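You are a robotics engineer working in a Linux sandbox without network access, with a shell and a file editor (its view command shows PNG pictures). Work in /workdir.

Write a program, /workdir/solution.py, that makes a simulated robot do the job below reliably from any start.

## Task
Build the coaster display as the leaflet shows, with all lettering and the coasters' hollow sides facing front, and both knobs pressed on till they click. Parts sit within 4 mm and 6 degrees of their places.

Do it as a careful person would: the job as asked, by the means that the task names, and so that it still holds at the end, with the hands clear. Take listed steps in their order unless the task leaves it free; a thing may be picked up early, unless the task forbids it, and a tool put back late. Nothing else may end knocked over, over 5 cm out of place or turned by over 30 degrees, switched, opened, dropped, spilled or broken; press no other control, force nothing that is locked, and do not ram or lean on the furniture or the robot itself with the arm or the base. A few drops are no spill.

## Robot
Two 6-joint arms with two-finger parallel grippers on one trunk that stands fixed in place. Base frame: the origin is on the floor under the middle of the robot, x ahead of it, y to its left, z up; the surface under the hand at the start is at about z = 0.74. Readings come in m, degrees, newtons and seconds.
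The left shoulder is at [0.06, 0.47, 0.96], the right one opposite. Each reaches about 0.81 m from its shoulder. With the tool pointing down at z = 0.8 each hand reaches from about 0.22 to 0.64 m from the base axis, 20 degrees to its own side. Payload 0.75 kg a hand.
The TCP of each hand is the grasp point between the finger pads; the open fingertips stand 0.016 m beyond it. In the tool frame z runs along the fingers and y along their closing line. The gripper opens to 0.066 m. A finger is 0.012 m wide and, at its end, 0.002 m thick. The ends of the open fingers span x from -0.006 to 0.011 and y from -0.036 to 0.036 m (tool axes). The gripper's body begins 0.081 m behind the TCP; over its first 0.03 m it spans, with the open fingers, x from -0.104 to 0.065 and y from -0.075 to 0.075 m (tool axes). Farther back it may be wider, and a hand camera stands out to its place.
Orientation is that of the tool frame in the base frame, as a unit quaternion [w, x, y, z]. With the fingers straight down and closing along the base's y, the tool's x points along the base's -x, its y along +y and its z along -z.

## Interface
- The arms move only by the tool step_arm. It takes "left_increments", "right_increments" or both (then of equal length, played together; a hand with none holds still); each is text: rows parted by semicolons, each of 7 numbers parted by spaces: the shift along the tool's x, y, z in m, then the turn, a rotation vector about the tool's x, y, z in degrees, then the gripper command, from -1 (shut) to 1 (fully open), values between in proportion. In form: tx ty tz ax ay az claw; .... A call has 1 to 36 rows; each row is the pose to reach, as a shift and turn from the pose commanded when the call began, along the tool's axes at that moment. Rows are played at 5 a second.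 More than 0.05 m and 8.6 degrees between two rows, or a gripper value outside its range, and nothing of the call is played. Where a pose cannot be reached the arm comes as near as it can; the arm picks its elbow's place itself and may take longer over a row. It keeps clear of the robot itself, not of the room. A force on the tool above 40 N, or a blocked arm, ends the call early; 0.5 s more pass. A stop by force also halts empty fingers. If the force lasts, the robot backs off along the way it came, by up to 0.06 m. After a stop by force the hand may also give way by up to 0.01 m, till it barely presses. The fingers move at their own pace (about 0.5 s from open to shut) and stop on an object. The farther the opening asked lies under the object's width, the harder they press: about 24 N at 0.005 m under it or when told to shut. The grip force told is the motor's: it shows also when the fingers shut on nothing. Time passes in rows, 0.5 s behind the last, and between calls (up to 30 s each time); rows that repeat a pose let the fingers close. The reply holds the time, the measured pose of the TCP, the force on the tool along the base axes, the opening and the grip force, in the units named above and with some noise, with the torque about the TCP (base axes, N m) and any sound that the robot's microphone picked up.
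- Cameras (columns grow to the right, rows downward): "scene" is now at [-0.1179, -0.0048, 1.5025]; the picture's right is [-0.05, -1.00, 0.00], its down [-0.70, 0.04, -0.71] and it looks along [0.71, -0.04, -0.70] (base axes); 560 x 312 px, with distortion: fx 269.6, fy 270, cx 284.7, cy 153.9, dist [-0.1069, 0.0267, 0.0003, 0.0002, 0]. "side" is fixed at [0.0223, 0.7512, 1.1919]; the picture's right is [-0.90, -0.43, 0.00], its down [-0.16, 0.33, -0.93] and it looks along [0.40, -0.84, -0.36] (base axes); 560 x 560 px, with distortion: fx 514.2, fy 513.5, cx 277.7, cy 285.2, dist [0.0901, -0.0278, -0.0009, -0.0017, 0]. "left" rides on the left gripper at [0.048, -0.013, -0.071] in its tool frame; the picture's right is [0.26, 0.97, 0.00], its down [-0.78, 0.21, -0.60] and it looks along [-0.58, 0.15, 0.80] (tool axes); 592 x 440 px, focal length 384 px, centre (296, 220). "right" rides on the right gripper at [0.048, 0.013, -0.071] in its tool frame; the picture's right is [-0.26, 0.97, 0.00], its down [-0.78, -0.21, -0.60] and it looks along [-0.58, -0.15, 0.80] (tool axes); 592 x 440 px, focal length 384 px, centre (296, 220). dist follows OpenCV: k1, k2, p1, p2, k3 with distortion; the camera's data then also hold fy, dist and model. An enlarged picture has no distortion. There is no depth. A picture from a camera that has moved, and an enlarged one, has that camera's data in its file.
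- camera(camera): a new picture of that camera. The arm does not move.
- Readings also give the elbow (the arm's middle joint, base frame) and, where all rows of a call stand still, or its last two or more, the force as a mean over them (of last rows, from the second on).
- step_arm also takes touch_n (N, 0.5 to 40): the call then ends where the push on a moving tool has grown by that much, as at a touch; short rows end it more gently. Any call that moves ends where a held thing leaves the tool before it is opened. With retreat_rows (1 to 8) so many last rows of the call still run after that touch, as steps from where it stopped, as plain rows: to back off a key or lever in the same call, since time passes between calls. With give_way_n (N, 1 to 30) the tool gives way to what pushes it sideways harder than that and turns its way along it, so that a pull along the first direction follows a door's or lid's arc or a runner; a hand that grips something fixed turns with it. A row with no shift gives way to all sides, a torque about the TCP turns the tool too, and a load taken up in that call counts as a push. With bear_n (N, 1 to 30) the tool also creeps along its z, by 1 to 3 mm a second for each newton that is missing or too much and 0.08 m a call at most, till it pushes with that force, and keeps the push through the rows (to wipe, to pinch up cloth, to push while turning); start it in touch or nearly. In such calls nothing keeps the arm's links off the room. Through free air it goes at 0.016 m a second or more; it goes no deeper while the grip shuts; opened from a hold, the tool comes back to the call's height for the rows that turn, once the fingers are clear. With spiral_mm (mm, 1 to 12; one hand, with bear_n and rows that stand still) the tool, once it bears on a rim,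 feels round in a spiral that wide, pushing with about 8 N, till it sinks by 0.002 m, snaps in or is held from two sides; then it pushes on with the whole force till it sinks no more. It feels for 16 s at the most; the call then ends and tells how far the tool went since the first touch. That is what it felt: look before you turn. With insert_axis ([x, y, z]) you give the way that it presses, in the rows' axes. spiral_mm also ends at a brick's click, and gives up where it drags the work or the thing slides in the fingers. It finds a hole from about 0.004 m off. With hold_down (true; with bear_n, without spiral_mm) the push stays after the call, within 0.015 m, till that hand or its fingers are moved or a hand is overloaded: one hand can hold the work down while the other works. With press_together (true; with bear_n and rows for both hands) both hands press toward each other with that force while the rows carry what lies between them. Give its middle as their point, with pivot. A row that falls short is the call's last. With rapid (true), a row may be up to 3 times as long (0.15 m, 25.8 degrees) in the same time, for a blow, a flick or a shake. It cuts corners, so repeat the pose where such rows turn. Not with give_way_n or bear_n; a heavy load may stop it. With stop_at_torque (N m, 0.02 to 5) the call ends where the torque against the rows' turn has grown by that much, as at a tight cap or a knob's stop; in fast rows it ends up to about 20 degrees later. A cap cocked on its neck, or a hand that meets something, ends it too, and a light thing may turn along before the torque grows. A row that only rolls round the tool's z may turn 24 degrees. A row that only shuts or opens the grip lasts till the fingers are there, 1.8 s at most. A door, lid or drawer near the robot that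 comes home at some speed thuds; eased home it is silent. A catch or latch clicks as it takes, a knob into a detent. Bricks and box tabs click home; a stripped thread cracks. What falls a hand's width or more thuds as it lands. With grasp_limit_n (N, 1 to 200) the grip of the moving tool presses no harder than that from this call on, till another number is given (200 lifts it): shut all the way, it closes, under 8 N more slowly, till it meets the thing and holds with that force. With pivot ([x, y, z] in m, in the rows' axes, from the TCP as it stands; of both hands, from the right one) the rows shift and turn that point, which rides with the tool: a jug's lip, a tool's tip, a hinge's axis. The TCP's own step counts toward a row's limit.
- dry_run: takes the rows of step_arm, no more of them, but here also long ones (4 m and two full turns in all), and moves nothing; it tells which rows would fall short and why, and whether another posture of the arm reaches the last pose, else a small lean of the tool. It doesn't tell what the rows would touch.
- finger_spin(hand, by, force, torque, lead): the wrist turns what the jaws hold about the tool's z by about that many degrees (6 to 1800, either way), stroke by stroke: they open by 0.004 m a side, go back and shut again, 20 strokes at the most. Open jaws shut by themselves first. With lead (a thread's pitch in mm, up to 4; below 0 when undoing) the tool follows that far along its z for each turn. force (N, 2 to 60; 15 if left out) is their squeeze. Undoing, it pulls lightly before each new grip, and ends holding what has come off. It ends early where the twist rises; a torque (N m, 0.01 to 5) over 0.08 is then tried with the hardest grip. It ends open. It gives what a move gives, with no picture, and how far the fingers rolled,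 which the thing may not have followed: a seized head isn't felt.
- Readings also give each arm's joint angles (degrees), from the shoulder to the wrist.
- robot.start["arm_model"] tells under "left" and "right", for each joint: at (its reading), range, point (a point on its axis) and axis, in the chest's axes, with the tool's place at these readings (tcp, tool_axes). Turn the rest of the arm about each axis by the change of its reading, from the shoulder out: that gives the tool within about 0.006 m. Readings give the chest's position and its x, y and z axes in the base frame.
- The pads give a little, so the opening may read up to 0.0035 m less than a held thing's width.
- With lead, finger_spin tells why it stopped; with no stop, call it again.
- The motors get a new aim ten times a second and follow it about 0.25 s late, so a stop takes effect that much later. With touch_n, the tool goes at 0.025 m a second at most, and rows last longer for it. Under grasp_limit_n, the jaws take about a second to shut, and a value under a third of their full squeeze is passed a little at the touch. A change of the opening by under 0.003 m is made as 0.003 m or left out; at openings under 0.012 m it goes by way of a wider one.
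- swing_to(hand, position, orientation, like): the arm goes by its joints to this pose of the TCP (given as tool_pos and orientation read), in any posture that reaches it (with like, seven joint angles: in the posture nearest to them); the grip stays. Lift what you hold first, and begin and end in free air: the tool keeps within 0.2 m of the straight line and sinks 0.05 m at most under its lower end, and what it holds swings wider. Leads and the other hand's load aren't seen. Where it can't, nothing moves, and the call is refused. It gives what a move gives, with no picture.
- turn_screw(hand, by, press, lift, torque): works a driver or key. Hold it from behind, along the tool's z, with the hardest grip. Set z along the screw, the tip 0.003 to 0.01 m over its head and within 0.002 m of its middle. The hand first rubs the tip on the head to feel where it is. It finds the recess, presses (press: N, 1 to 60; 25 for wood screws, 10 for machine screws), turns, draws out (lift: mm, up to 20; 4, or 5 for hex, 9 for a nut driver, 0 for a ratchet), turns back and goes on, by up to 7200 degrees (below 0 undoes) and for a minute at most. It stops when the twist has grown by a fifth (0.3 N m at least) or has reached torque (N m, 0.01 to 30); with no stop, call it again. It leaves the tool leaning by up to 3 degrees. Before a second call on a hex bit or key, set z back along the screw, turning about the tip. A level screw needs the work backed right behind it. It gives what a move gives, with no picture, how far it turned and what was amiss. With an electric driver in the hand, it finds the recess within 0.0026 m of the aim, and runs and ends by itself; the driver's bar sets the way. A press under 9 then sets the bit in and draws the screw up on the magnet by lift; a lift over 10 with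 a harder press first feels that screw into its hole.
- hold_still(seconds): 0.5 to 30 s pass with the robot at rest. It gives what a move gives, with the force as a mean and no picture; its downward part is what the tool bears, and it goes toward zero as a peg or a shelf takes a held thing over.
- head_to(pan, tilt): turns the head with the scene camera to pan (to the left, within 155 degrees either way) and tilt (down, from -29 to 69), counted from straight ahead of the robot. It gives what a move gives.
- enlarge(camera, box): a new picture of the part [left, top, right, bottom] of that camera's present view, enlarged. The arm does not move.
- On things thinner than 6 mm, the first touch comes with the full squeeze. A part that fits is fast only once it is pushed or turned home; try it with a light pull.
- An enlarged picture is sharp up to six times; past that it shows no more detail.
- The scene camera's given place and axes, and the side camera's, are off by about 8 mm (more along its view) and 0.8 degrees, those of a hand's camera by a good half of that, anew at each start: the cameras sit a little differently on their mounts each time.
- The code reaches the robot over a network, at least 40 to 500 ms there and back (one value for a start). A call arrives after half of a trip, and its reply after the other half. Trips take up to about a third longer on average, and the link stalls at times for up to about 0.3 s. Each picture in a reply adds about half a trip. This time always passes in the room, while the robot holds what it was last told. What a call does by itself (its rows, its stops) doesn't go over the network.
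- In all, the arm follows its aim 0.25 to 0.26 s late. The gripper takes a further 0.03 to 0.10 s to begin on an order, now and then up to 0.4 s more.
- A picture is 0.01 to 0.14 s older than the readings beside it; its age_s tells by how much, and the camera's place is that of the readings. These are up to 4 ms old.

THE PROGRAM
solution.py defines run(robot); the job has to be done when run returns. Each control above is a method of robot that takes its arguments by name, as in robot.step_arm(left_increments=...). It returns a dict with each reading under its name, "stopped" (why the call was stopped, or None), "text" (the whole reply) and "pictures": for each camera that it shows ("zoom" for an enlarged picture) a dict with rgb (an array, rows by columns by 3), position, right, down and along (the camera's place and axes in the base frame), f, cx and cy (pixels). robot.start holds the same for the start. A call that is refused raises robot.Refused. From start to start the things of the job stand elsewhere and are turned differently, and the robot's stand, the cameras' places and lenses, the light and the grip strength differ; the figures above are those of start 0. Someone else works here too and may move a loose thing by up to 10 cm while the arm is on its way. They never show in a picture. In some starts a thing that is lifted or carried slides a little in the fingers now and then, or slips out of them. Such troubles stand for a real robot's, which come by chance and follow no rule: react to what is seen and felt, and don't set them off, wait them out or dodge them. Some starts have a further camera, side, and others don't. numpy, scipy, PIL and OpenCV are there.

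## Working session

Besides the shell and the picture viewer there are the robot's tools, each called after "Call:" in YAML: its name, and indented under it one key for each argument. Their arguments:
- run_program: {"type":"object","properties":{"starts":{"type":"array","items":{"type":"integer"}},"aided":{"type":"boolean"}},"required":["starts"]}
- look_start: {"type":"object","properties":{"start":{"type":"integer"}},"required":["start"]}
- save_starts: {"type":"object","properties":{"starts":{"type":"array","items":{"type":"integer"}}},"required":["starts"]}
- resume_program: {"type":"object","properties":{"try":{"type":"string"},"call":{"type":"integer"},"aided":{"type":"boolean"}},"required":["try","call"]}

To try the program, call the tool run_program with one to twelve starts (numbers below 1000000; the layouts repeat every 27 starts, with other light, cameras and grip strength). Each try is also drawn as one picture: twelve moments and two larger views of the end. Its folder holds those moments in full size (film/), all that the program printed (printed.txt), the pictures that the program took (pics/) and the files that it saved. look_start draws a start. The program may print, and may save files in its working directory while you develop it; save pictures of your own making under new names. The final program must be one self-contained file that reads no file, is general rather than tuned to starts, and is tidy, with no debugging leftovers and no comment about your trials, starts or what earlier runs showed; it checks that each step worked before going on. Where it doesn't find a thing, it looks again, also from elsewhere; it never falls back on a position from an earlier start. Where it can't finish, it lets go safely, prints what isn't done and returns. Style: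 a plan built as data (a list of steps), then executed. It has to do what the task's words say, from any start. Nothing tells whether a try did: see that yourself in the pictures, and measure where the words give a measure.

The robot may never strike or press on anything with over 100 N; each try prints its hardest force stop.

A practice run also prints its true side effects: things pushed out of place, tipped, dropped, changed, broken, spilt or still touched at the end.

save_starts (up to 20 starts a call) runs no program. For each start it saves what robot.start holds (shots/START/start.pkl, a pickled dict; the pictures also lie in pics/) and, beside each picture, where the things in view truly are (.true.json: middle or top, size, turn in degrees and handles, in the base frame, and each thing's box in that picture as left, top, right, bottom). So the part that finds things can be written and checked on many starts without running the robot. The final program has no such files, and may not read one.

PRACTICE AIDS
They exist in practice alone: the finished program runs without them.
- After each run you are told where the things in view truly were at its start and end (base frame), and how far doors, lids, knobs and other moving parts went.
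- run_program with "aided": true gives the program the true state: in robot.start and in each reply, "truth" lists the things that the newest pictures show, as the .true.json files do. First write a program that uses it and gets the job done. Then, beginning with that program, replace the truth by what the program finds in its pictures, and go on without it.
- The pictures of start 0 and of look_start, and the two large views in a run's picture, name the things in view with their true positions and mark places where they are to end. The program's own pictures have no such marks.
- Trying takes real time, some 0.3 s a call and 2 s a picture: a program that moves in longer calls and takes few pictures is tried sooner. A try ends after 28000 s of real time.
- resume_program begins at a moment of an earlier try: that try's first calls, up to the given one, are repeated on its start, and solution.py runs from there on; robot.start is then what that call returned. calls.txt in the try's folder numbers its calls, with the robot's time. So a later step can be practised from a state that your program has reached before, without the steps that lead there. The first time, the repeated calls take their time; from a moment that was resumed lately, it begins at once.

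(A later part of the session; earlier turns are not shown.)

Call:
run_program:
  starts: [3059,3060,3061,3062,3063,3064,3065,3066,3067,3068,3069,3070]

```text
start 3059: the program ran to its end; ended at 1445 s after 922 calls; force stops 0; side effects: none; picture: runs/067_start3059/film.png
truly, at the start (base frame, m): terrazzo display plinth middle [0.553, -0.011, 0.777], turned -91.0 degrees; slotted oak riser middle [0.393, 0.047, 0.771], turned -91.0 degrees; purple display coaster middle [0.433, -0.328, 0.8], turned -91.0 degrees; blue display coaster middle [0.595, -0.316, 0.8], turned -91.0 degrees; green display coaster middle [0.325, -0.326, 0.8], turned -91.0 degrees; yellow display coaster middle [0.487, -0.314, 0.8], turned -91.0 degrees; orange display coaster middle [0.379, -0.311, 0.8], turned -91.0 degrees; red display coaster middle [0.541, -0.331, 0.8], turned -91.0 degrees; sign post middle [0.591, 0.328, 0.852], turned -91.0 degrees; sign post middle [0.59, 0.258, 0.852], turned -91.0 degrees; header sign middle [0.348, -0.006, 0.769], turned -91.0 degrees; black price tile middle [0.411, 0.298, 0.774], turned -91.0 degrees; white price tile middle [0.351, 0.299, 0.774], turned -91.0 degrees; post knob middle [0.522, 0.375, 0.762], turned 97.0 degrees; post knob middle [0.516, 0.258, 0.762], turned -80.0 degrees; coaster display work board middle [0.468, -0.009, 0.753], turned -91.0 degrees
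truly, at the end (base frame, m): terrazzo display plinth middle [0.376, -0.002, 0.777], turned -90.0 degrees; slotted oak riser middle [0.414, -0.002, 0.813], turned -90.0 degrees; purple display coaster middle [0.414, 0.102, 0.868], turned -90.0 degrees; blue display coaster middle [0.414, -0.003, 0.868], turned -90.0 degrees; green display coaster middle [0.414, -0.105, 0.868], turned -90.0 degrees; yellow display coaster middle [0.365, 0.105, 0.823], turned -90.0 degrees; orange display coaster middle [0.364, -0.001, 0.823], turned -90.0 degrees; red display coaster middle [0.365, -0.108, 0.823], turned -90.0 degrees; sign post middle [0.413, 0.178, 0.871], turned -122.0 degrees; sign post middle [0.413, -0.181, 0.871], turned -152.0 degrees; header sign middle [0.414, -0.001, 0.943], turned -90.0 degrees; black price tile middle [0.329, 0.051, 0.8], turned -90.0 degrees; white price tile middle [0.329, -0.055, 0.8], turned -90.0 degrees; post knob middle [0.413, 0.178, 0.977], turned -128.0 degrees; post knob middle [0.413, -0.181, 0.977], turned 117.0 degrees
The display is built.

start 3060: the program ran to its end; ended at 1509 s after 971 calls; force stops 0; side effects: none; picture: runs/067_start3060/film.png
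truly, at the start (base frame, m): terrazzo display plinth middle [0.496, -0.055, 0.777], turned -91.0 degrees; slotted oak riser middle [0.366, -0.035, 0.771], turned 82.0 degrees; purple display coaster middle [0.379, -0.373, 0.8], turned -91.0 degrees; blue display coaster middle [0.541, -0.359, 0.8], turned -91.0 degrees; green display coaster middle [0.271, -0.371, 0.8], turned -91.0 degrees; yellow display coaster middle [0.433, -0.358, 0.8], turned -91.0 degrees; orange display coaster middle [0.325, -0.356, 0.8], turned -91.0 degrees; red display coaster middle [0.487, -0.374, 0.8], turned -91.0 degrees; sign post middle [0.532, 0.285, 0.852], turned -91.0 degrees; sign post middle [0.531, 0.215, 0.852], turned -91.0 degrees; header sign middle [0.291, -0.051, 0.769], turned -91.0 degrees; black price tile middle [0.352, 0.253, 0.774], turned -91.0 degrees; white price tile middle [0.292, 0.254, 0.774], turned -91.0 degrees; post knob middle [0.442, 0.286, 0.762], turned -91.0 degrees; post knob middle [0.441, 0.216, 0.762], turned -91.0 degrees; coaster display work board middle [0.411, -0.053, 0.753], turned -91.0 degrees
truly, at the end (base frame, m): terrazzo display plinth middle [0.367, -0.029, 0.777], turned -83.0 degrees; slotted oak riser middle [0.403, -0.024, 0.813], turned 97.0 degrees; purple display coaster middle [0.391, 0.084, 0.868], turned -83.0 degrees; blue display coaster middle [0.404, -0.026, 0.868], turned -83.0 degrees; green display coaster middle [0.417, -0.131, 0.868], turned -83.0 degrees; yellow display coaster middle [0.342, 0.078, 0.823], turned -83.0 degrees; orange display coaster middle [0.355, -0.027, 0.823], turned -83.0 degrees; red display coaster middle [0.367, -0.133, 0.823], turned -83.0 degrees; sign post middle [0.382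, 0.155, 0.871], turned 177.0 degrees; sign post middle [0.425, -0.203, 0.871], turned -42.0 degrees; header sign middle [0.403, -0.025, 0.943], turned -83.0 degrees; black price tile middle [0.313, 0.018, 0.8], turned -83.0 degrees; white price tile middle [0.325, -0.087, 0.8], turned -83.0 degrees; post knob middle [0.382, 0.155, 0.977], turned 162.0 degrees; post knob middle [0.425, -0.203, 0.977], turned 77.0 degrees
The display is built.

start 3061: the program ran to its end; ended at 1563 s after 937 calls; force stops 0; side effects: none; picture: runs/067_start3061/film.png
truly, at the start (base frame, m): terrazzo display plinth middle [0.577, -0.033, 0.777], turned -90.0 degrees; slotted oak riser middle [0.452, -0.033, 0.771], turned -90.0 degrees; purple display coaster middle [0.464, -0.353, 0.8], turned -90.0 degrees; blue display coaster middle [0.626, -0.338, 0.8], turned -90.0 degrees; green display coaster middle [0.356, -0.353, 0.8], turned -90.0 degrees; yellow display coaster middle [0.518, -0.337, 0.8], turned -90.0 degrees; orange display coaster middle [0.41, -0.337, 0.8], turned -90.0 degrees; red display coaster middle [0.572, -0.353, 0.8], turned -90.0 degrees; sign post middle [0.608, 0.306, 0.852], turned -90.0 degrees; sign post middle [0.608, 0.236, 0.852], turned -90.0 degrees; header sign middle [0.369, -0.009, 0.769], turned -81.0 degrees; black price tile middle [0.428, 0.272, 0.774], turned -90.0 degrees; white price tile middle [0.368, 0.272, 0.774], turned -90.0 degrees; post knob middle [0.531, 0.351, 0.762], turned 21.0 degrees; post knob middle [0.515, 0.249, 0.762], turned 14.0 degrees; coaster display work board middle [0.492, -0.033, 0.753], turned -90.0 degrees
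truly, at the end (base frame, m): terrazzo display plinth middle [0.4, -0.003, 0.777], turned -88.0 degrees; slotted oak riser middle [0.438, -0.002, 0.813], turned -88.0 degrees; purple display coaster middle [0.435, 0.105, 0.868], turned -88.0 degrees; blue display coaster middle [0.438, -0.004, 0.868], turned -88.0 degrees; green display coaster middle [0.441, -0.105, 0.868], turned -88.0 degrees; yellow display coaster middle [0.385, 0.104, 0.823], turned -88.0 degrees; orange display coaster middle [0.389, -0.006, 0.823], turned -88.0 degrees; red display coaster middle [0.391, -0.107, 0.823], turned -89.0 degrees; sign post middle [0.432, 0.178, 0.871], turned -177.0 degrees; sign post middle [0.443, -0.182, 0.871], turned -147.0 degrees; header sign middle [0.438, -0.002, 0.943], turned -88.0 degrees; black price tile middle [0.351, 0.048, 0.8], turned -88.0 degrees; white price tile middle [0.354, -0.058, 0.8], turned -88.0 degrees; post knob middle [0.432, 0.178, 0.977], turned 104.0 degrees; post knob middle [0.443, -0.182, 0.977], turned -180.0 degrees
Trouble: the riser is not where it was.
The display is built.

start 3062: the program ran to its end; ended at 2402 s after 1266 calls; force stops 0; side effects: none; picture: runs/067_start3062/film.png
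truly, at the start (base frame, m): terrazzo display plinth middle [0.497, -0.045, 0.777], turned -90.0 degrees; slotted oak riser middle [0.335, -0.007, 0.771], turned -90.0 degrees; purple display coaster middle [0.388, -0.365, 0.8], turned -90.0 degrees; blue display coaster middle [0.549, -0.348, 0.8], turned -90.0 degrees; green display coaster middle [0.28, -0.366, 0.8], turned -90.0 degrees; yellow display coaster middle [0.441, -0.349, 0.8], turned -90.0 degrees; orange display coaster middle [0.333, -0.35, 0.8], turned -90.0 degrees; red display coaster middle [0.496, -0.365, 0.8], turned -90.0 degrees; sign post middle [0.525, 0.296, 0.852], turned -90.0 degrees; sign post middle [0.525, 0.226, 0.852], turned -90.0 degrees; header sign middle [0.292, -0.046, 0.769], turned -90.0 degrees; black price tile middle [0.345, 0.259, 0.774], turned -90.0 degrees; white price tile middle [0.285, 0.259, 0.774], turned -90.0 degrees; post knob middle [0.459, 0.337, 0.762], turned 126.0 degrees; post knob middle [0.449, 0.223, 0.762], turned -90.0 degrees; coaster display work board middle [0.412, -0.045, 0.753], turned -90.0 degrees
truly, at the end (base frame, m): terrazzo display plinth middle [0.364, -0.022, 0.777], turned -82.0 degrees; slotted oak riser middle [0.401, -0.016, 0.813], turned -81.0 degrees; purple display coaster middle [0.385, 0.091, 0.868], turned -82.0 degrees; blue display coaster middle [0.401, -0.014, 0.868], turned -81.0 degrees; green display coaster middle [0.417, -0.124, 0.868], turned -81.0 degrees; yellow display coaster middle [0.336, 0.083, 0.823], turned -82.0 degrees; orange display coaster middle [0.352, -0.022, 0.823], turned -82.0 degrees; red display coaster middle [0.368, -0.126, 0.823], turned -82.0 degrees; sign post middle [0.374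, 0.161, 0.871], turned -176.0 degrees; sign post middle [0.427, -0.195, 0.871], turned 91.0 degrees; header sign middle [0.4, -0.017, 0.943], turned -81.0 degrees; black price tile middle [0.309, 0.023, 0.8], turned -82.0 degrees; white price tile middle [0.325, -0.082, 0.8], turned -82.0 degrees; post knob middle [0.46, 0.252, 0.762], turned 128.0 degrees; post knob middle [0.427, -0.195, 0.977], turned -158.0 degrees
Trouble: the knob 1 did not stay in its place.
Trouble: the knob 2 does not go in.
Trouble: no hand can move the knob 2.
Trouble: no hand can move the knob 2.
Trouble: no hand can move the knob 2.
Trouble: no hand can move the knob 2.
Trouble: no hand can move the knob 2.
Not done: mount knob 2
Not done: inspect

start 3063: the program ran to its end; ended at 1262 s after 865 calls; force stops 0; side effects: none; picture: runs/067_start3063/film.png
truly, at the start (base frame, m): terrazzo display plinth middle [0.499, 0.016, 0.777], turned -90.0 degrees; slotted oak riser middle [0.36, 0.034, 0.771], turned -84.0 degrees; purple display coaster middle [0.387, -0.304, 0.8], turned -90.0 degrees; blue display coaster middle [0.549, -0.288, 0.8], turned -90.0 degrees; green display coaster middle [0.279, -0.304, 0.8], turned -90.0 degrees; yellow display coaster middle [0.441, -0.288, 0.8], turned -90.0 degrees; orange display coaster middle [0.333, -0.288, 0.8], turned -90.0 degrees; red display coaster middle [0.495, -0.304, 0.8], turned -90.0 degrees; sign post middle [0.529, 0.356, 0.852], turned -90.0 degrees; sign post middle [0.529, 0.286, 0.852], turned -90.0 degrees; header sign middle [0.294, 0.016, 0.769], turned -90.0 degrees; black price tile middle [0.349, 0.321, 0.774], turned -90.0 degrees; white price tile middle [0.289, 0.321, 0.774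], turned -90.0 degrees; post knob middle [0.456, 0.365, 0.762], turned -63.0 degrees; post knob middle [0.449, 0.248, 0.762], turned 21.0 degrees; coaster display work board middle [0.414, 0.016, 0.753], turned -90.0 degrees
truly, at the end (base frame, m): terrazzo display plinth middle [0.351, 0.006, 0.777], turned -92.0 degrees; slotted oak riser middle [0.388, 0.004, 0.813], turned 88.0 degrees; purple display coaster middle [0.393, 0.113, 0.868], turned -93.0 degrees; blue display coaster middle [0.388, 0.003, 0.868], turned -93.0 degrees; green display coaster middle [0.383, -0.1, 0.868], turned -93.0 degrees; yellow display coaster middle [0.344, 0.11, 0.823], turned -92.0 degrees; orange display coaster middle [0.339, 0.007, 0.823], turned -93.0 degrees; red display coaster middle [0.335, -0.097, 0.823], turned -92.0 degrees; sign post middle [0.395, 0.185, 0.871], turned -27.0 degrees; sign post middle [0.38, -0.175, 0.871], turned -152.0 degrees; header sign middle [0.388, 0.005, 0.943], turned -92.0 degrees; black price tile middle [0.305, 0.061, 0.8], turned -93.0 degrees; white price tile middle [0.301, -0.045, 0.8], turned -92.0 degrees; post knob middle [0.395, 0.185, 0.977], turned -108.0 degrees; post knob middle [0.38, -0.175, 0.977], turned 36.0 degrees
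The display is built.

start 3064: the program ran to its end; ended at 1335 s after 948 calls; force stops 0; side effects: none; picture: runs/067_start3064/film.png
truly, at the start (base frame, m): terrazzo display plinth middle [0.527, -0.026, 0.777], turned -90.0 degrees; slotted oak riser middle [0.402, -0.025, 0.771], turned -90.0 degrees; purple display coaster middle [0.413, -0.345, 0.8], turned -90.0 degrees; blue display coaster middle [0.576, -0.33, 0.8], turned -90.0 degrees; green display coaster middle [0.305, -0.345, 0.8], turned -90.0 degrees; yellow display coaster middle [0.468, -0.329, 0.8], turned -90.0 degrees; orange display coaster middle [0.36, -0.329, 0.8], turned -90.0 degrees; red display coaster middle [0.521, -0.346, 0.8], turned -90.0 degrees; sign post middle [0.559, 0.314, 0.852], turned -90.0 degrees; sign post middle [0.559, 0.244, 0.852], turned -90.0 degrees; header sign middle [0.322, -0.025, 0.769], turned -90.0 degrees; black price tile middle [0.379, 0.28, 0.774], turned -90.0 degrees; white price tile middle [0.319, 0.28, 0.774], turned -90.0 degrees; post knob middle [0.457, 0.37, 0.762], turned -103.0 degrees; post knob middle [0.459, 0.204, 0.762], turned -167.0 degrees; coaster display work board middle [0.442, -0.025, 0.753], turned -90.0 degrees
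truly, at the end (base frame, m): terrazzo display plinth middle [0.369, -0.005, 0.777], turned -83.0 degrees; slotted oak riser middle [0.406, 0.0, 0.813], turned -83.0 degrees; purple display coaster middle [0.393, 0.108, 0.868], turned -83.0 degrees; blue display coaster middle [0.406, -0.001, 0.868], turned -83.0 degrees; green display coaster middle [0.418, -0.102, 0.868], turned -83.0 degrees; yellow display coaster middle [0.345, 0.097, 0.823], turned -83.0 degrees; orange display coaster middle [0.357, -0.003, 0.823], turned -83.0 degrees; red display coaster middle [0.369, -0.111, 0.823], turned -83.0 degrees; sign post middle [0.383, 0.179, 0.871], turned -104.0 degrees; sign post middle [0.427, -0.179, 0.871], turned -139.0 degrees; header sign middle [0.405, 0.0, 0.943], turned -83.0 degrees; black price tile middle [0.315, 0.042, 0.8], turned -83.0 degrees; white price tile middle [0.328, -0.063, 0.8], turned -83.0 degrees; post knob middle [0.383, 0.178, 0.977], turned 125.0 degrees; post knob middle [0.427, -0.178, 0.977], turned 22.0 degrees
The display is built.

start 3065: the program ran to its end; ended at 1335 s after 918 calls; force stops 0; side effects: none; picture: runs/067_start3065/film.png
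truly, at the start (base frame, m): terrazzo display plinth middle [0.541, -0.011, 0.777], turned 83.0 degrees; slotted oak riser middle [0.421, -0.041, 0.771], turned -91.0 degrees; purple display coaster middle [0.43, -0.361, 0.8], turned -91.0 degrees; blue display coaster middle [0.592, -0.347, 0.8], turned -91.0 degrees; green display coaster middle [0.322, -0.359, 0.8], turned -91.0 degrees; yellow display coaster middle [0.484, -0.345, 0.8], turned -91.0 degrees; orange display coaster middle [0.376, -0.344, 0.8], turned -91.0 degrees; red display coaster middle [0.538, -0.362, 0.8], turned -91.0 degrees; sign post middle [0.58, 0.297, 0.852], turned -91.0 degrees; sign post middle [0.579, 0.227, 0.852], turned -91.0 degrees; header sign middle [0.365, -0.04, 0.769], turned -95.0 degrees; black price tile middle [0.4, 0.265, 0.774], turned -91.0 degrees; white price tile middle [0.34, 0.265, 0.774], turned -91.0 degrees; post knob middle [0.475, 0.313, 0.762], turned 6.0 degrees; post knob middle [0.489, 0.229, 0.762], turned -91.0 degrees; coaster display work board middle [0.461, -0.041, 0.753], turned -91.0 degrees
truly, at the end (base frame, m): terrazzo display plinth middle [0.365, -0.004, 0.777], turned 88.0 degrees; slotted oak riser middle [0.329, -0.002, 0.813], turned -92.0 degrees; purple display coaster middle [0.326, -0.11, 0.868], turned 88.0 degrees; blue display coaster middle [0.329, -0.001, 0.868], turned 88.0 degrees; green display coaster middle [0.332, 0.102, 0.868], turned 88.0 degrees; yellow display coaster middle [0.374, -0.107, 0.823], turned 88.0 degrees; orange display coaster middle [0.378, -0.004, 0.823], turned 88.0 degrees; red display coaster middle [0.381, 0.104, 0.823], turned 88.0 degrees; sign post middle [0.334, 0.177, 0.871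], turned -104.0 degrees; sign post middle [0.323, -0.183, 0.871], turned 175.0 degrees; header sign middle [0.329, -0.003, 0.943], turned 88.0 degrees; black price tile middle [0.412, -0.059, 0.8], turned 88.0 degrees; white price tile middle [0.415, 0.047, 0.8], turned 88.0 degrees; post knob middle [0.334, 0.177, 0.977], turned 52.0 degrees; post knob middle [0.323, -0.182, 0.977], turned 168.0 degrees
The display is built.

start 3066: the program ran to its end; ended at 1883 s after 1044 calls; force stops 0; side effects: none; picture: runs/067_start3066/film.png
truly, at the start (base frame, m): terrazzo display plinth middle [0.49, -0.026, 0.777], turned -89.0 degrees; slotted oak riser middle [0.365, -0.028, 0.771], turned -89.0 degrees; purple display coaster middle [0.383, -0.348, 0.8], turned -89.0 degrees; blue display coaster middle [0.545, -0.329, 0.8], turned -89.0 degrees; green display coaster middle [0.275, -0.35, 0.8], turned -89.0 degrees; yellow display coaster middle [0.437, -0.331, 0.8], turned -89.0 degrees; orange display coaster middle [0.329, -0.333, 0.8], turned -89.0 degrees; red display coaster middle [0.491, -0.346, 0.8], turned -89.0 degrees; sign post middle [0.515, 0.314, 0.852], turned -89.0 degrees; sign post middle [0.516, 0.244, 0.852], turned -89.0 degrees; header sign middle [0.285, -0.029, 0.769], turned -89.0 degrees; black price tile middle [0.336, 0.277, 0.774], turned -89.0 degrees; white price tile middle [0.276, 0.276, 0.774], turned -89.0 degrees; post knob middle [0.412, 0.288, 0.762], turned -62.0 degrees; post knob middle [0.426, 0.243, 0.762], turned -89.0 degrees; coaster display work board middle [0.405, -0.027, 0.753], turned -89.0 degrees
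truly, at the end (base frame, m): terrazzo display plinth middle [0.361, -0.008, 0.777], turned -83.0 degrees; slotted oak riser middle [0.398, -0.003, 0.813], turned 97.0 degrees; purple display coaster middle [0.385, 0.105, 0.868], turned -83.0 degrees; blue display coaster middle [0.399, -0.006, 0.868], turned -83.0 degrees; green display coaster middle [0.411, -0.111, 0.868], turned -83.0 degrees; yellow display coaster middle [0.336, 0.099, 0.823], turned -83.0 degrees; orange display coaster middle [0.349, -0.007, 0.823], turned -83.0 degrees; red display coaster middle [0.362, -0.113, 0.823], turned -83.0 degrees; sign post middle [0.376, 0.175, 0.871], turned 95.0 degrees; sign post middle [0.42, -0.182, 0.871], turned -141.0 degrees; header sign middle [0.398, -0.003, 0.943], turned -83.0 degrees; black price tile middle [0.307, 0.038, 0.8], turned -83.0 degrees; white price tile middle [0.32, -0.067, 0.8], turned -83.0 degrees; post knob middle [0.376, 0.175, 0.977], turned -177.0 degrees; post knob middle [0.42, -0.182, 0.977], turned 103.0 degrees
Trouble: a move ended early: stopped in row 9 (right hand): the held thing left the tool; the commanded pose is now the measured one.
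Trouble: the knob 1 did not stay in its place.
The display is built.

start 3067: the program ran to its end; ended at 1521 s after 950 calls; force stops 0; side effects: none; picture: runs/067_start3067/film.png
truly, at the start (base frame, m): terrazzo display plinth middle [0.559, -0.076, 0.777], turned -91.0 degrees; slotted oak riser middle [0.434, -0.074, 0.771], turned -91.0 degrees; purple display coaster middle [0.444, -0.395, 0.8], turned -91.0 degrees; blue display coaster middle [0.606, -0.38, 0.8], turned -91.0 degrees; green display coaster middle [0.336, -0.393, 0.8], turned -91.0 degrees; yellow display coaster middle [0.498, -0.379, 0.8], turned -91.0 degrees; orange display coaster middle [0.39, -0.378, 0.8], turned -91.0 degrees; red display coaster middle [0.552, -0.396, 0.8], turned -91.0 degrees; sign post middle [0.593, 0.264, 0.852], turned -91.0 degrees; sign post middle [0.592, 0.194, 0.852], turned -91.0 degrees; header sign middle [0.309, -0.026, 0.769], turned -92.0 degrees; black price tile middle [0.413, 0.231, 0.774], turned -91.0 degrees; white price tile middle [0.353, 0.232, 0.774], turned -91.0 degrees; post knob middle [0.518, 0.275, 0.762], turned -6.0 degrees; post knob middle [0.502, 0.176, 0.762], turned 118.0 degrees; coaster display work board middle [0.474, -0.075, 0.753], turned -91.0 degrees
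truly, at the end (base frame, m): terrazzo display plinth middle [0.383, -0.046, 0.777], turned -88.0 degrees; slotted oak riser middle [0.421, -0.044, 0.813], turned -88.0 degrees; purple display coaster middle [0.418, 0.064, 0.868], turned -88.0 degrees; blue display coaster middle [0.42, -0.047, 0.868], turned -88.0 degrees; green display coaster middle [0.424, -0.152, 0.868], turned -88.0 degrees; yellow display coaster middle [0.368, 0.063, 0.823], turned -88.0 degrees; orange display coaster middle [0.371, -0.043, 0.823], turned -88.0 degrees; red display coaster middle [0.375, -0.149, 0.823], turned -88.0 degrees; sign post middle [0.415, 0.136, 0.871], turned -88.0 degrees; sign post middle [0.426, -0.224, 0.871], turned -96.0 degrees; header sign middle [0.42, -0.045, 0.943], turned -88.0 degrees; black price tile middle [0.334, 0.006, 0.8], turned -88.0 degrees; white price tile middle [0.337, -0.101, 0.8], turned -88.0 degrees; post knob middle [0.415, 0.136, 0.977], turned -107.0 degrees; post knob middle [0.426, -0.224, 0.977], turned -55.0 degrees
The display is built.

start 3068: the program ran to its end; ended at 1471 s after 1004 calls; force stops 0; side effects: none; picture: runs/067_start3068/film.png
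truly, at the start (base frame, m): terrazzo display plinth middle [0.544, -0.055, 0.777], turned -89.0 degrees; slotted oak riser middle [0.419, -0.057, 0.771], turned -89.0 degrees; purple display coaster middle [0.437, -0.377, 0.8], turned -89.0 degrees; blue display coaster middle [0.598, -0.358, 0.8], turned -89.0 degrees; green display coaster middle [0.329, -0.378, 0.8], turned -89.0 degrees; yellow display coaster middle [0.49, -0.36, 0.8], turned -89.0 degrees; orange display coaster middle [0.382, -0.361, 0.8], turned -89.0 degrees; red display coaster middle [0.545, -0.375, 0.8], turned -89.0 degrees; sign post middle [0.569, 0.286, 0.852], turned -89.0 degrees; sign post middle [0.57, 0.216, 0.852], turned -89.0 degrees; header sign middle [0.339, -0.058, 0.769], turned -89.0 degrees; black price tile middle [0.389, 0.248, 0.774], turned -89.0 degrees; white price tile middle [0.329, 0.247, 0.774], turned -89.0 degrees; post knob middle [0.478, 0.263, 0.762], turned -138.0 degrees; post knob middle [0.48, 0.214, 0.762], turned -89.0 degrees; coaster display work board middle [0.459, -0.056, 0.753], turned -89.0 degrees
truly, at the end (base frame, m): terrazzo display plinth middle [0.366, -0.028, 0.777], turned -87.0 degrees; slotted oak riser middle [0.403, -0.026, 0.813], turned -87.0 degrees; purple display coaster middle [0.397, 0.082, 0.868], turned -87.0 degrees; blue display coaster middle [0.404, -0.029, 0.868], turned -87.0 degrees; green display coaster middle [0.41, -0.129, 0.868], turned -87.0 degrees; yellow display coaster middle [0.348, 0.079, 0.823], turned -87.0 degrees; orange display coaster middle [0.354, -0.027, 0.823], turned -87.0 degrees; red display coaster middle [0.36, -0.134, 0.823], turned -87.0 degrees; sign post middle [0.392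, 0.153, 0.871], turned 15.0 degrees; sign post middle [0.413, -0.206, 0.871], turned -146.0 degrees; header sign middle [0.403, -0.026, 0.943], turned -87.0 degrees; black price tile middle [0.315, 0.022, 0.8], turned 93.0 degrees; white price tile middle [0.322, -0.085, 0.8], turned -87.0 degrees; post knob middle [0.392, 0.153, 0.977], turned 119.0 degrees; post knob middle [0.413, -0.206, 0.977], turned 84.0 degrees
Trouble: a move ended early: stopped in row 13 (left hand): the held thing left the tool; the commanded pose is now the measured one.
The display is built.

start 3069: the program ran to its end; ended at 1286 s after 903 calls; force stops 0; side effects: none; picture: runs/067_start3069/film.png
truly, at the start (base frame, m): terrazzo display plinth middle [0.555, 0.055, 0.777], turned -91.0 degrees; slotted oak riser middle [0.43, 0.058, 0.771], turned -91.0 degrees; purple display coaster middle [0.436, -0.262, 0.8], turned -91.0 degrees; blue display coaster middle [0.598, -0.25, 0.8], turned -91.0 degrees; green display coaster middle [0.328, -0.26, 0.8], turned -91.0 degrees; yellow display coaster middle [0.49, -0.247, 0.8], turned -91.0 degrees; orange display coaster middle [0.382, -0.245, 0.8], turned -91.0 degrees; red display coaster middle [0.544, -0.265, 0.8], turned -91.0 degrees; sign post middle [0.593, 0.395, 0.852], turned -91.0 degrees; sign post middle [0.591, 0.325, 0.852], turned -91.0 degrees; header sign middle [0.35, 0.06, 0.769], turned -91.0 degrees; black price tile middle [0.412, 0.364, 0.774], turned -91.0 degrees; white price tile middle [0.352, 0.365, 0.774], turned -91.0 degrees; post knob middle [0.502, 0.413, 0.762], turned 93.0 degrees; post knob middle [0.493, 0.306, 0.762], turned 27.0 degrees; coaster display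 work board middle [0.47, 0.057, 0.753], turned -91.0 degrees
truly, at the end (base frame, m): terrazzo display plinth middle [0.376, 0.029, 0.777], turned -93.0 degrees; slotted oak riser middle [0.413, 0.027, 0.813], turned -93.0 degrees; purple display coaster middle [0.419, 0.134, 0.868], turned -94.0 degrees; blue display coaster middle [0.413, 0.024, 0.868], turned -93.0 degrees; green display coaster middle [0.408, -0.077, 0.868], turned -93.0 degrees; yellow display coaster middle [0.37, 0.137, 0.823], turned -94.0 degrees; orange display coaster middle [0.364, 0.028, 0.823], turned -93.0 degrees; red display coaster middle [0.358, -0.079, 0.823], turned -94.0 degrees; sign post middle [0.423, 0.207, 0.871], turned -162.0 degrees; sign post middle [0.403, -0.153, 0.871], turned 165.0 degrees; header sign middle [0.413, 0.027, 0.943], turned -93.0 degrees; black price tile middle [0.331, 0.084, 0.8], turned -93.0 degrees; white price tile middle [0.325, -0.021, 0.8], turned -93.0 degrees; post knob middle [0.423, 0.207, 0.977], turned 40.0 degrees; post knob middle [0.403, -0.153, 0.977], turned 46.0 degrees
Trouble: the riser is not where it was.
The display is built.

start 3070: the program ran to its end; ended at 1918 s after 1062 calls; force stops 1, the hardest at 42 N; side effects: none; picture: runs/067_start3070/film.png
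truly, at the start (base frame, m): terrazzo display plinth middle [0.533, -0.039, 0.777], turned -91.0 degrees; slotted oak riser middle [0.41, -0.106, 0.771], turned -88.0 degrees; purple display coaster middle [0.416, -0.357, 0.8], turned -91.0 degrees; blue display coaster middle [0.578, -0.344, 0.8], turned -91.0 degrees; green display coaster middle [0.308, -0.355, 0.8], turned -91.0 degrees; yellow display coaster middle [0.47, -0.342, 0.8], turned -91.0 degrees; orange display coaster middle [0.362, -0.34, 0.8], turned -91.0 degrees; red display coaster middle [0.524, -0.359, 0.8], turned -91.0 degrees; sign post middle [0.569, 0.3, 0.852], turned -91.0 degrees; sign post middle [0.567, 0.23, 0.852], turned -91.0 degrees; header sign middle [0.324, 0.002, 0.769], turned 100.0 degrees; black price tile middle [0.388, 0.268, 0.774], turned -91.0 degrees; white price tile middle [0.328, 0.269, 0.774], turned -91.0 degrees; post knob middle [0.465, 0.358, 0.762], turned -174.0 degrees; post knob middle [0.479, 0.206, 0.762], turned -60.0 degrees; coaster display work board middle [0.448, -0.038, 0.753], turned -91.0 degrees
truly, at the end (base frame, m): terrazzo display plinth middle [0.376, -0.006, 0.777], turned -88.0 degrees; slotted oak riser middle [0.413, -0.005, 0.813], turned 92.0 degrees; purple display coaster middle [0.411, 0.099, 0.868], turned -88.0 degrees; blue display coaster middle [0.414, -0.005, 0.868], turned -88.0 degrees; green display coaster middle [0.417, -0.108, 0.868], turned -88.0 degrees; yellow display coaster middle [0.361, 0.097, 0.823], turned -88.0 degrees; orange display coaster middle [0.365, -0.004, 0.823], turned -88.0 degrees; red display coaster middle [0.368, -0.11, 0.823], turned -88.0 degrees; sign post middle [0.408,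 0.175, 0.871], turned 174.0 degrees; sign post middle [0.419, -0.185, 0.871], turned -140.0 degrees; header sign middle [0.413, -0.005, 0.943], turned -88.0 degrees; black price tile middle [0.327, 0.045, 0.8], turned -89.0 degrees; white price tile middle [0.33, -0.061, 0.8], turned -89.0 degrees; post knob middle [0.408, 0.175, 0.977], turned -111.0 degrees; post knob middle [0.419, -0.185, 0.977], turned -14.0 degrees
Trouble: a move ended early: stopped in row 4 (left hand): the force on the tool passed its limit at 42 N (the readings are from after the stop); the commanded pose is now the measured one.
Trouble: the knob 1 is not where it was.
The display is built.
```

```bash
cd /workdir; ls; ls runs | tail -30; wc -l src/*.py; cat runs/067_start3062/printed.txt | head -60
```

```text
dev
pics
runs
shots
solution.py
src
start0
064_start3043
064_start3044
064_start3045
064_start3046
064_start3047
065_start3044
066_start3044
066_start3048
066_start3049
066_start3050
066_start3051
066_start3052
066_start3053
066_start3054
066_start3055
066_start3056
066_start3057
066_start3058
067_start3059
067_start3060
067_start3061
067_start3062
067_start3063
067_start3064
067_start3065
067_start3066
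067_start3067
067_start3068
067_start3069
067_start3070
   244 src/10_geometry.py
   182 src/20_kit.py
   312 src/30_vision.py
   324 src/40_arm.py
   429 src/50_bench.py
   163 src/60_paths.py
   165 src/70_choice.py
   352 src/80_skills.py
   292 src/90_plan.py
  2463 total
Trouble: the knob 1 did not stay in its place.
Trouble: the knob 2 does not go in.
Trouble: no hand can move the knob 2.
Trouble: no hand can move the knob 2.
Trouble: no hand can move the knob 2.
Trouble: no hand can move the knob 2.
Trouble: no hand can move the knob 2.
Not done: mount knob 2
Not done: inspect
```

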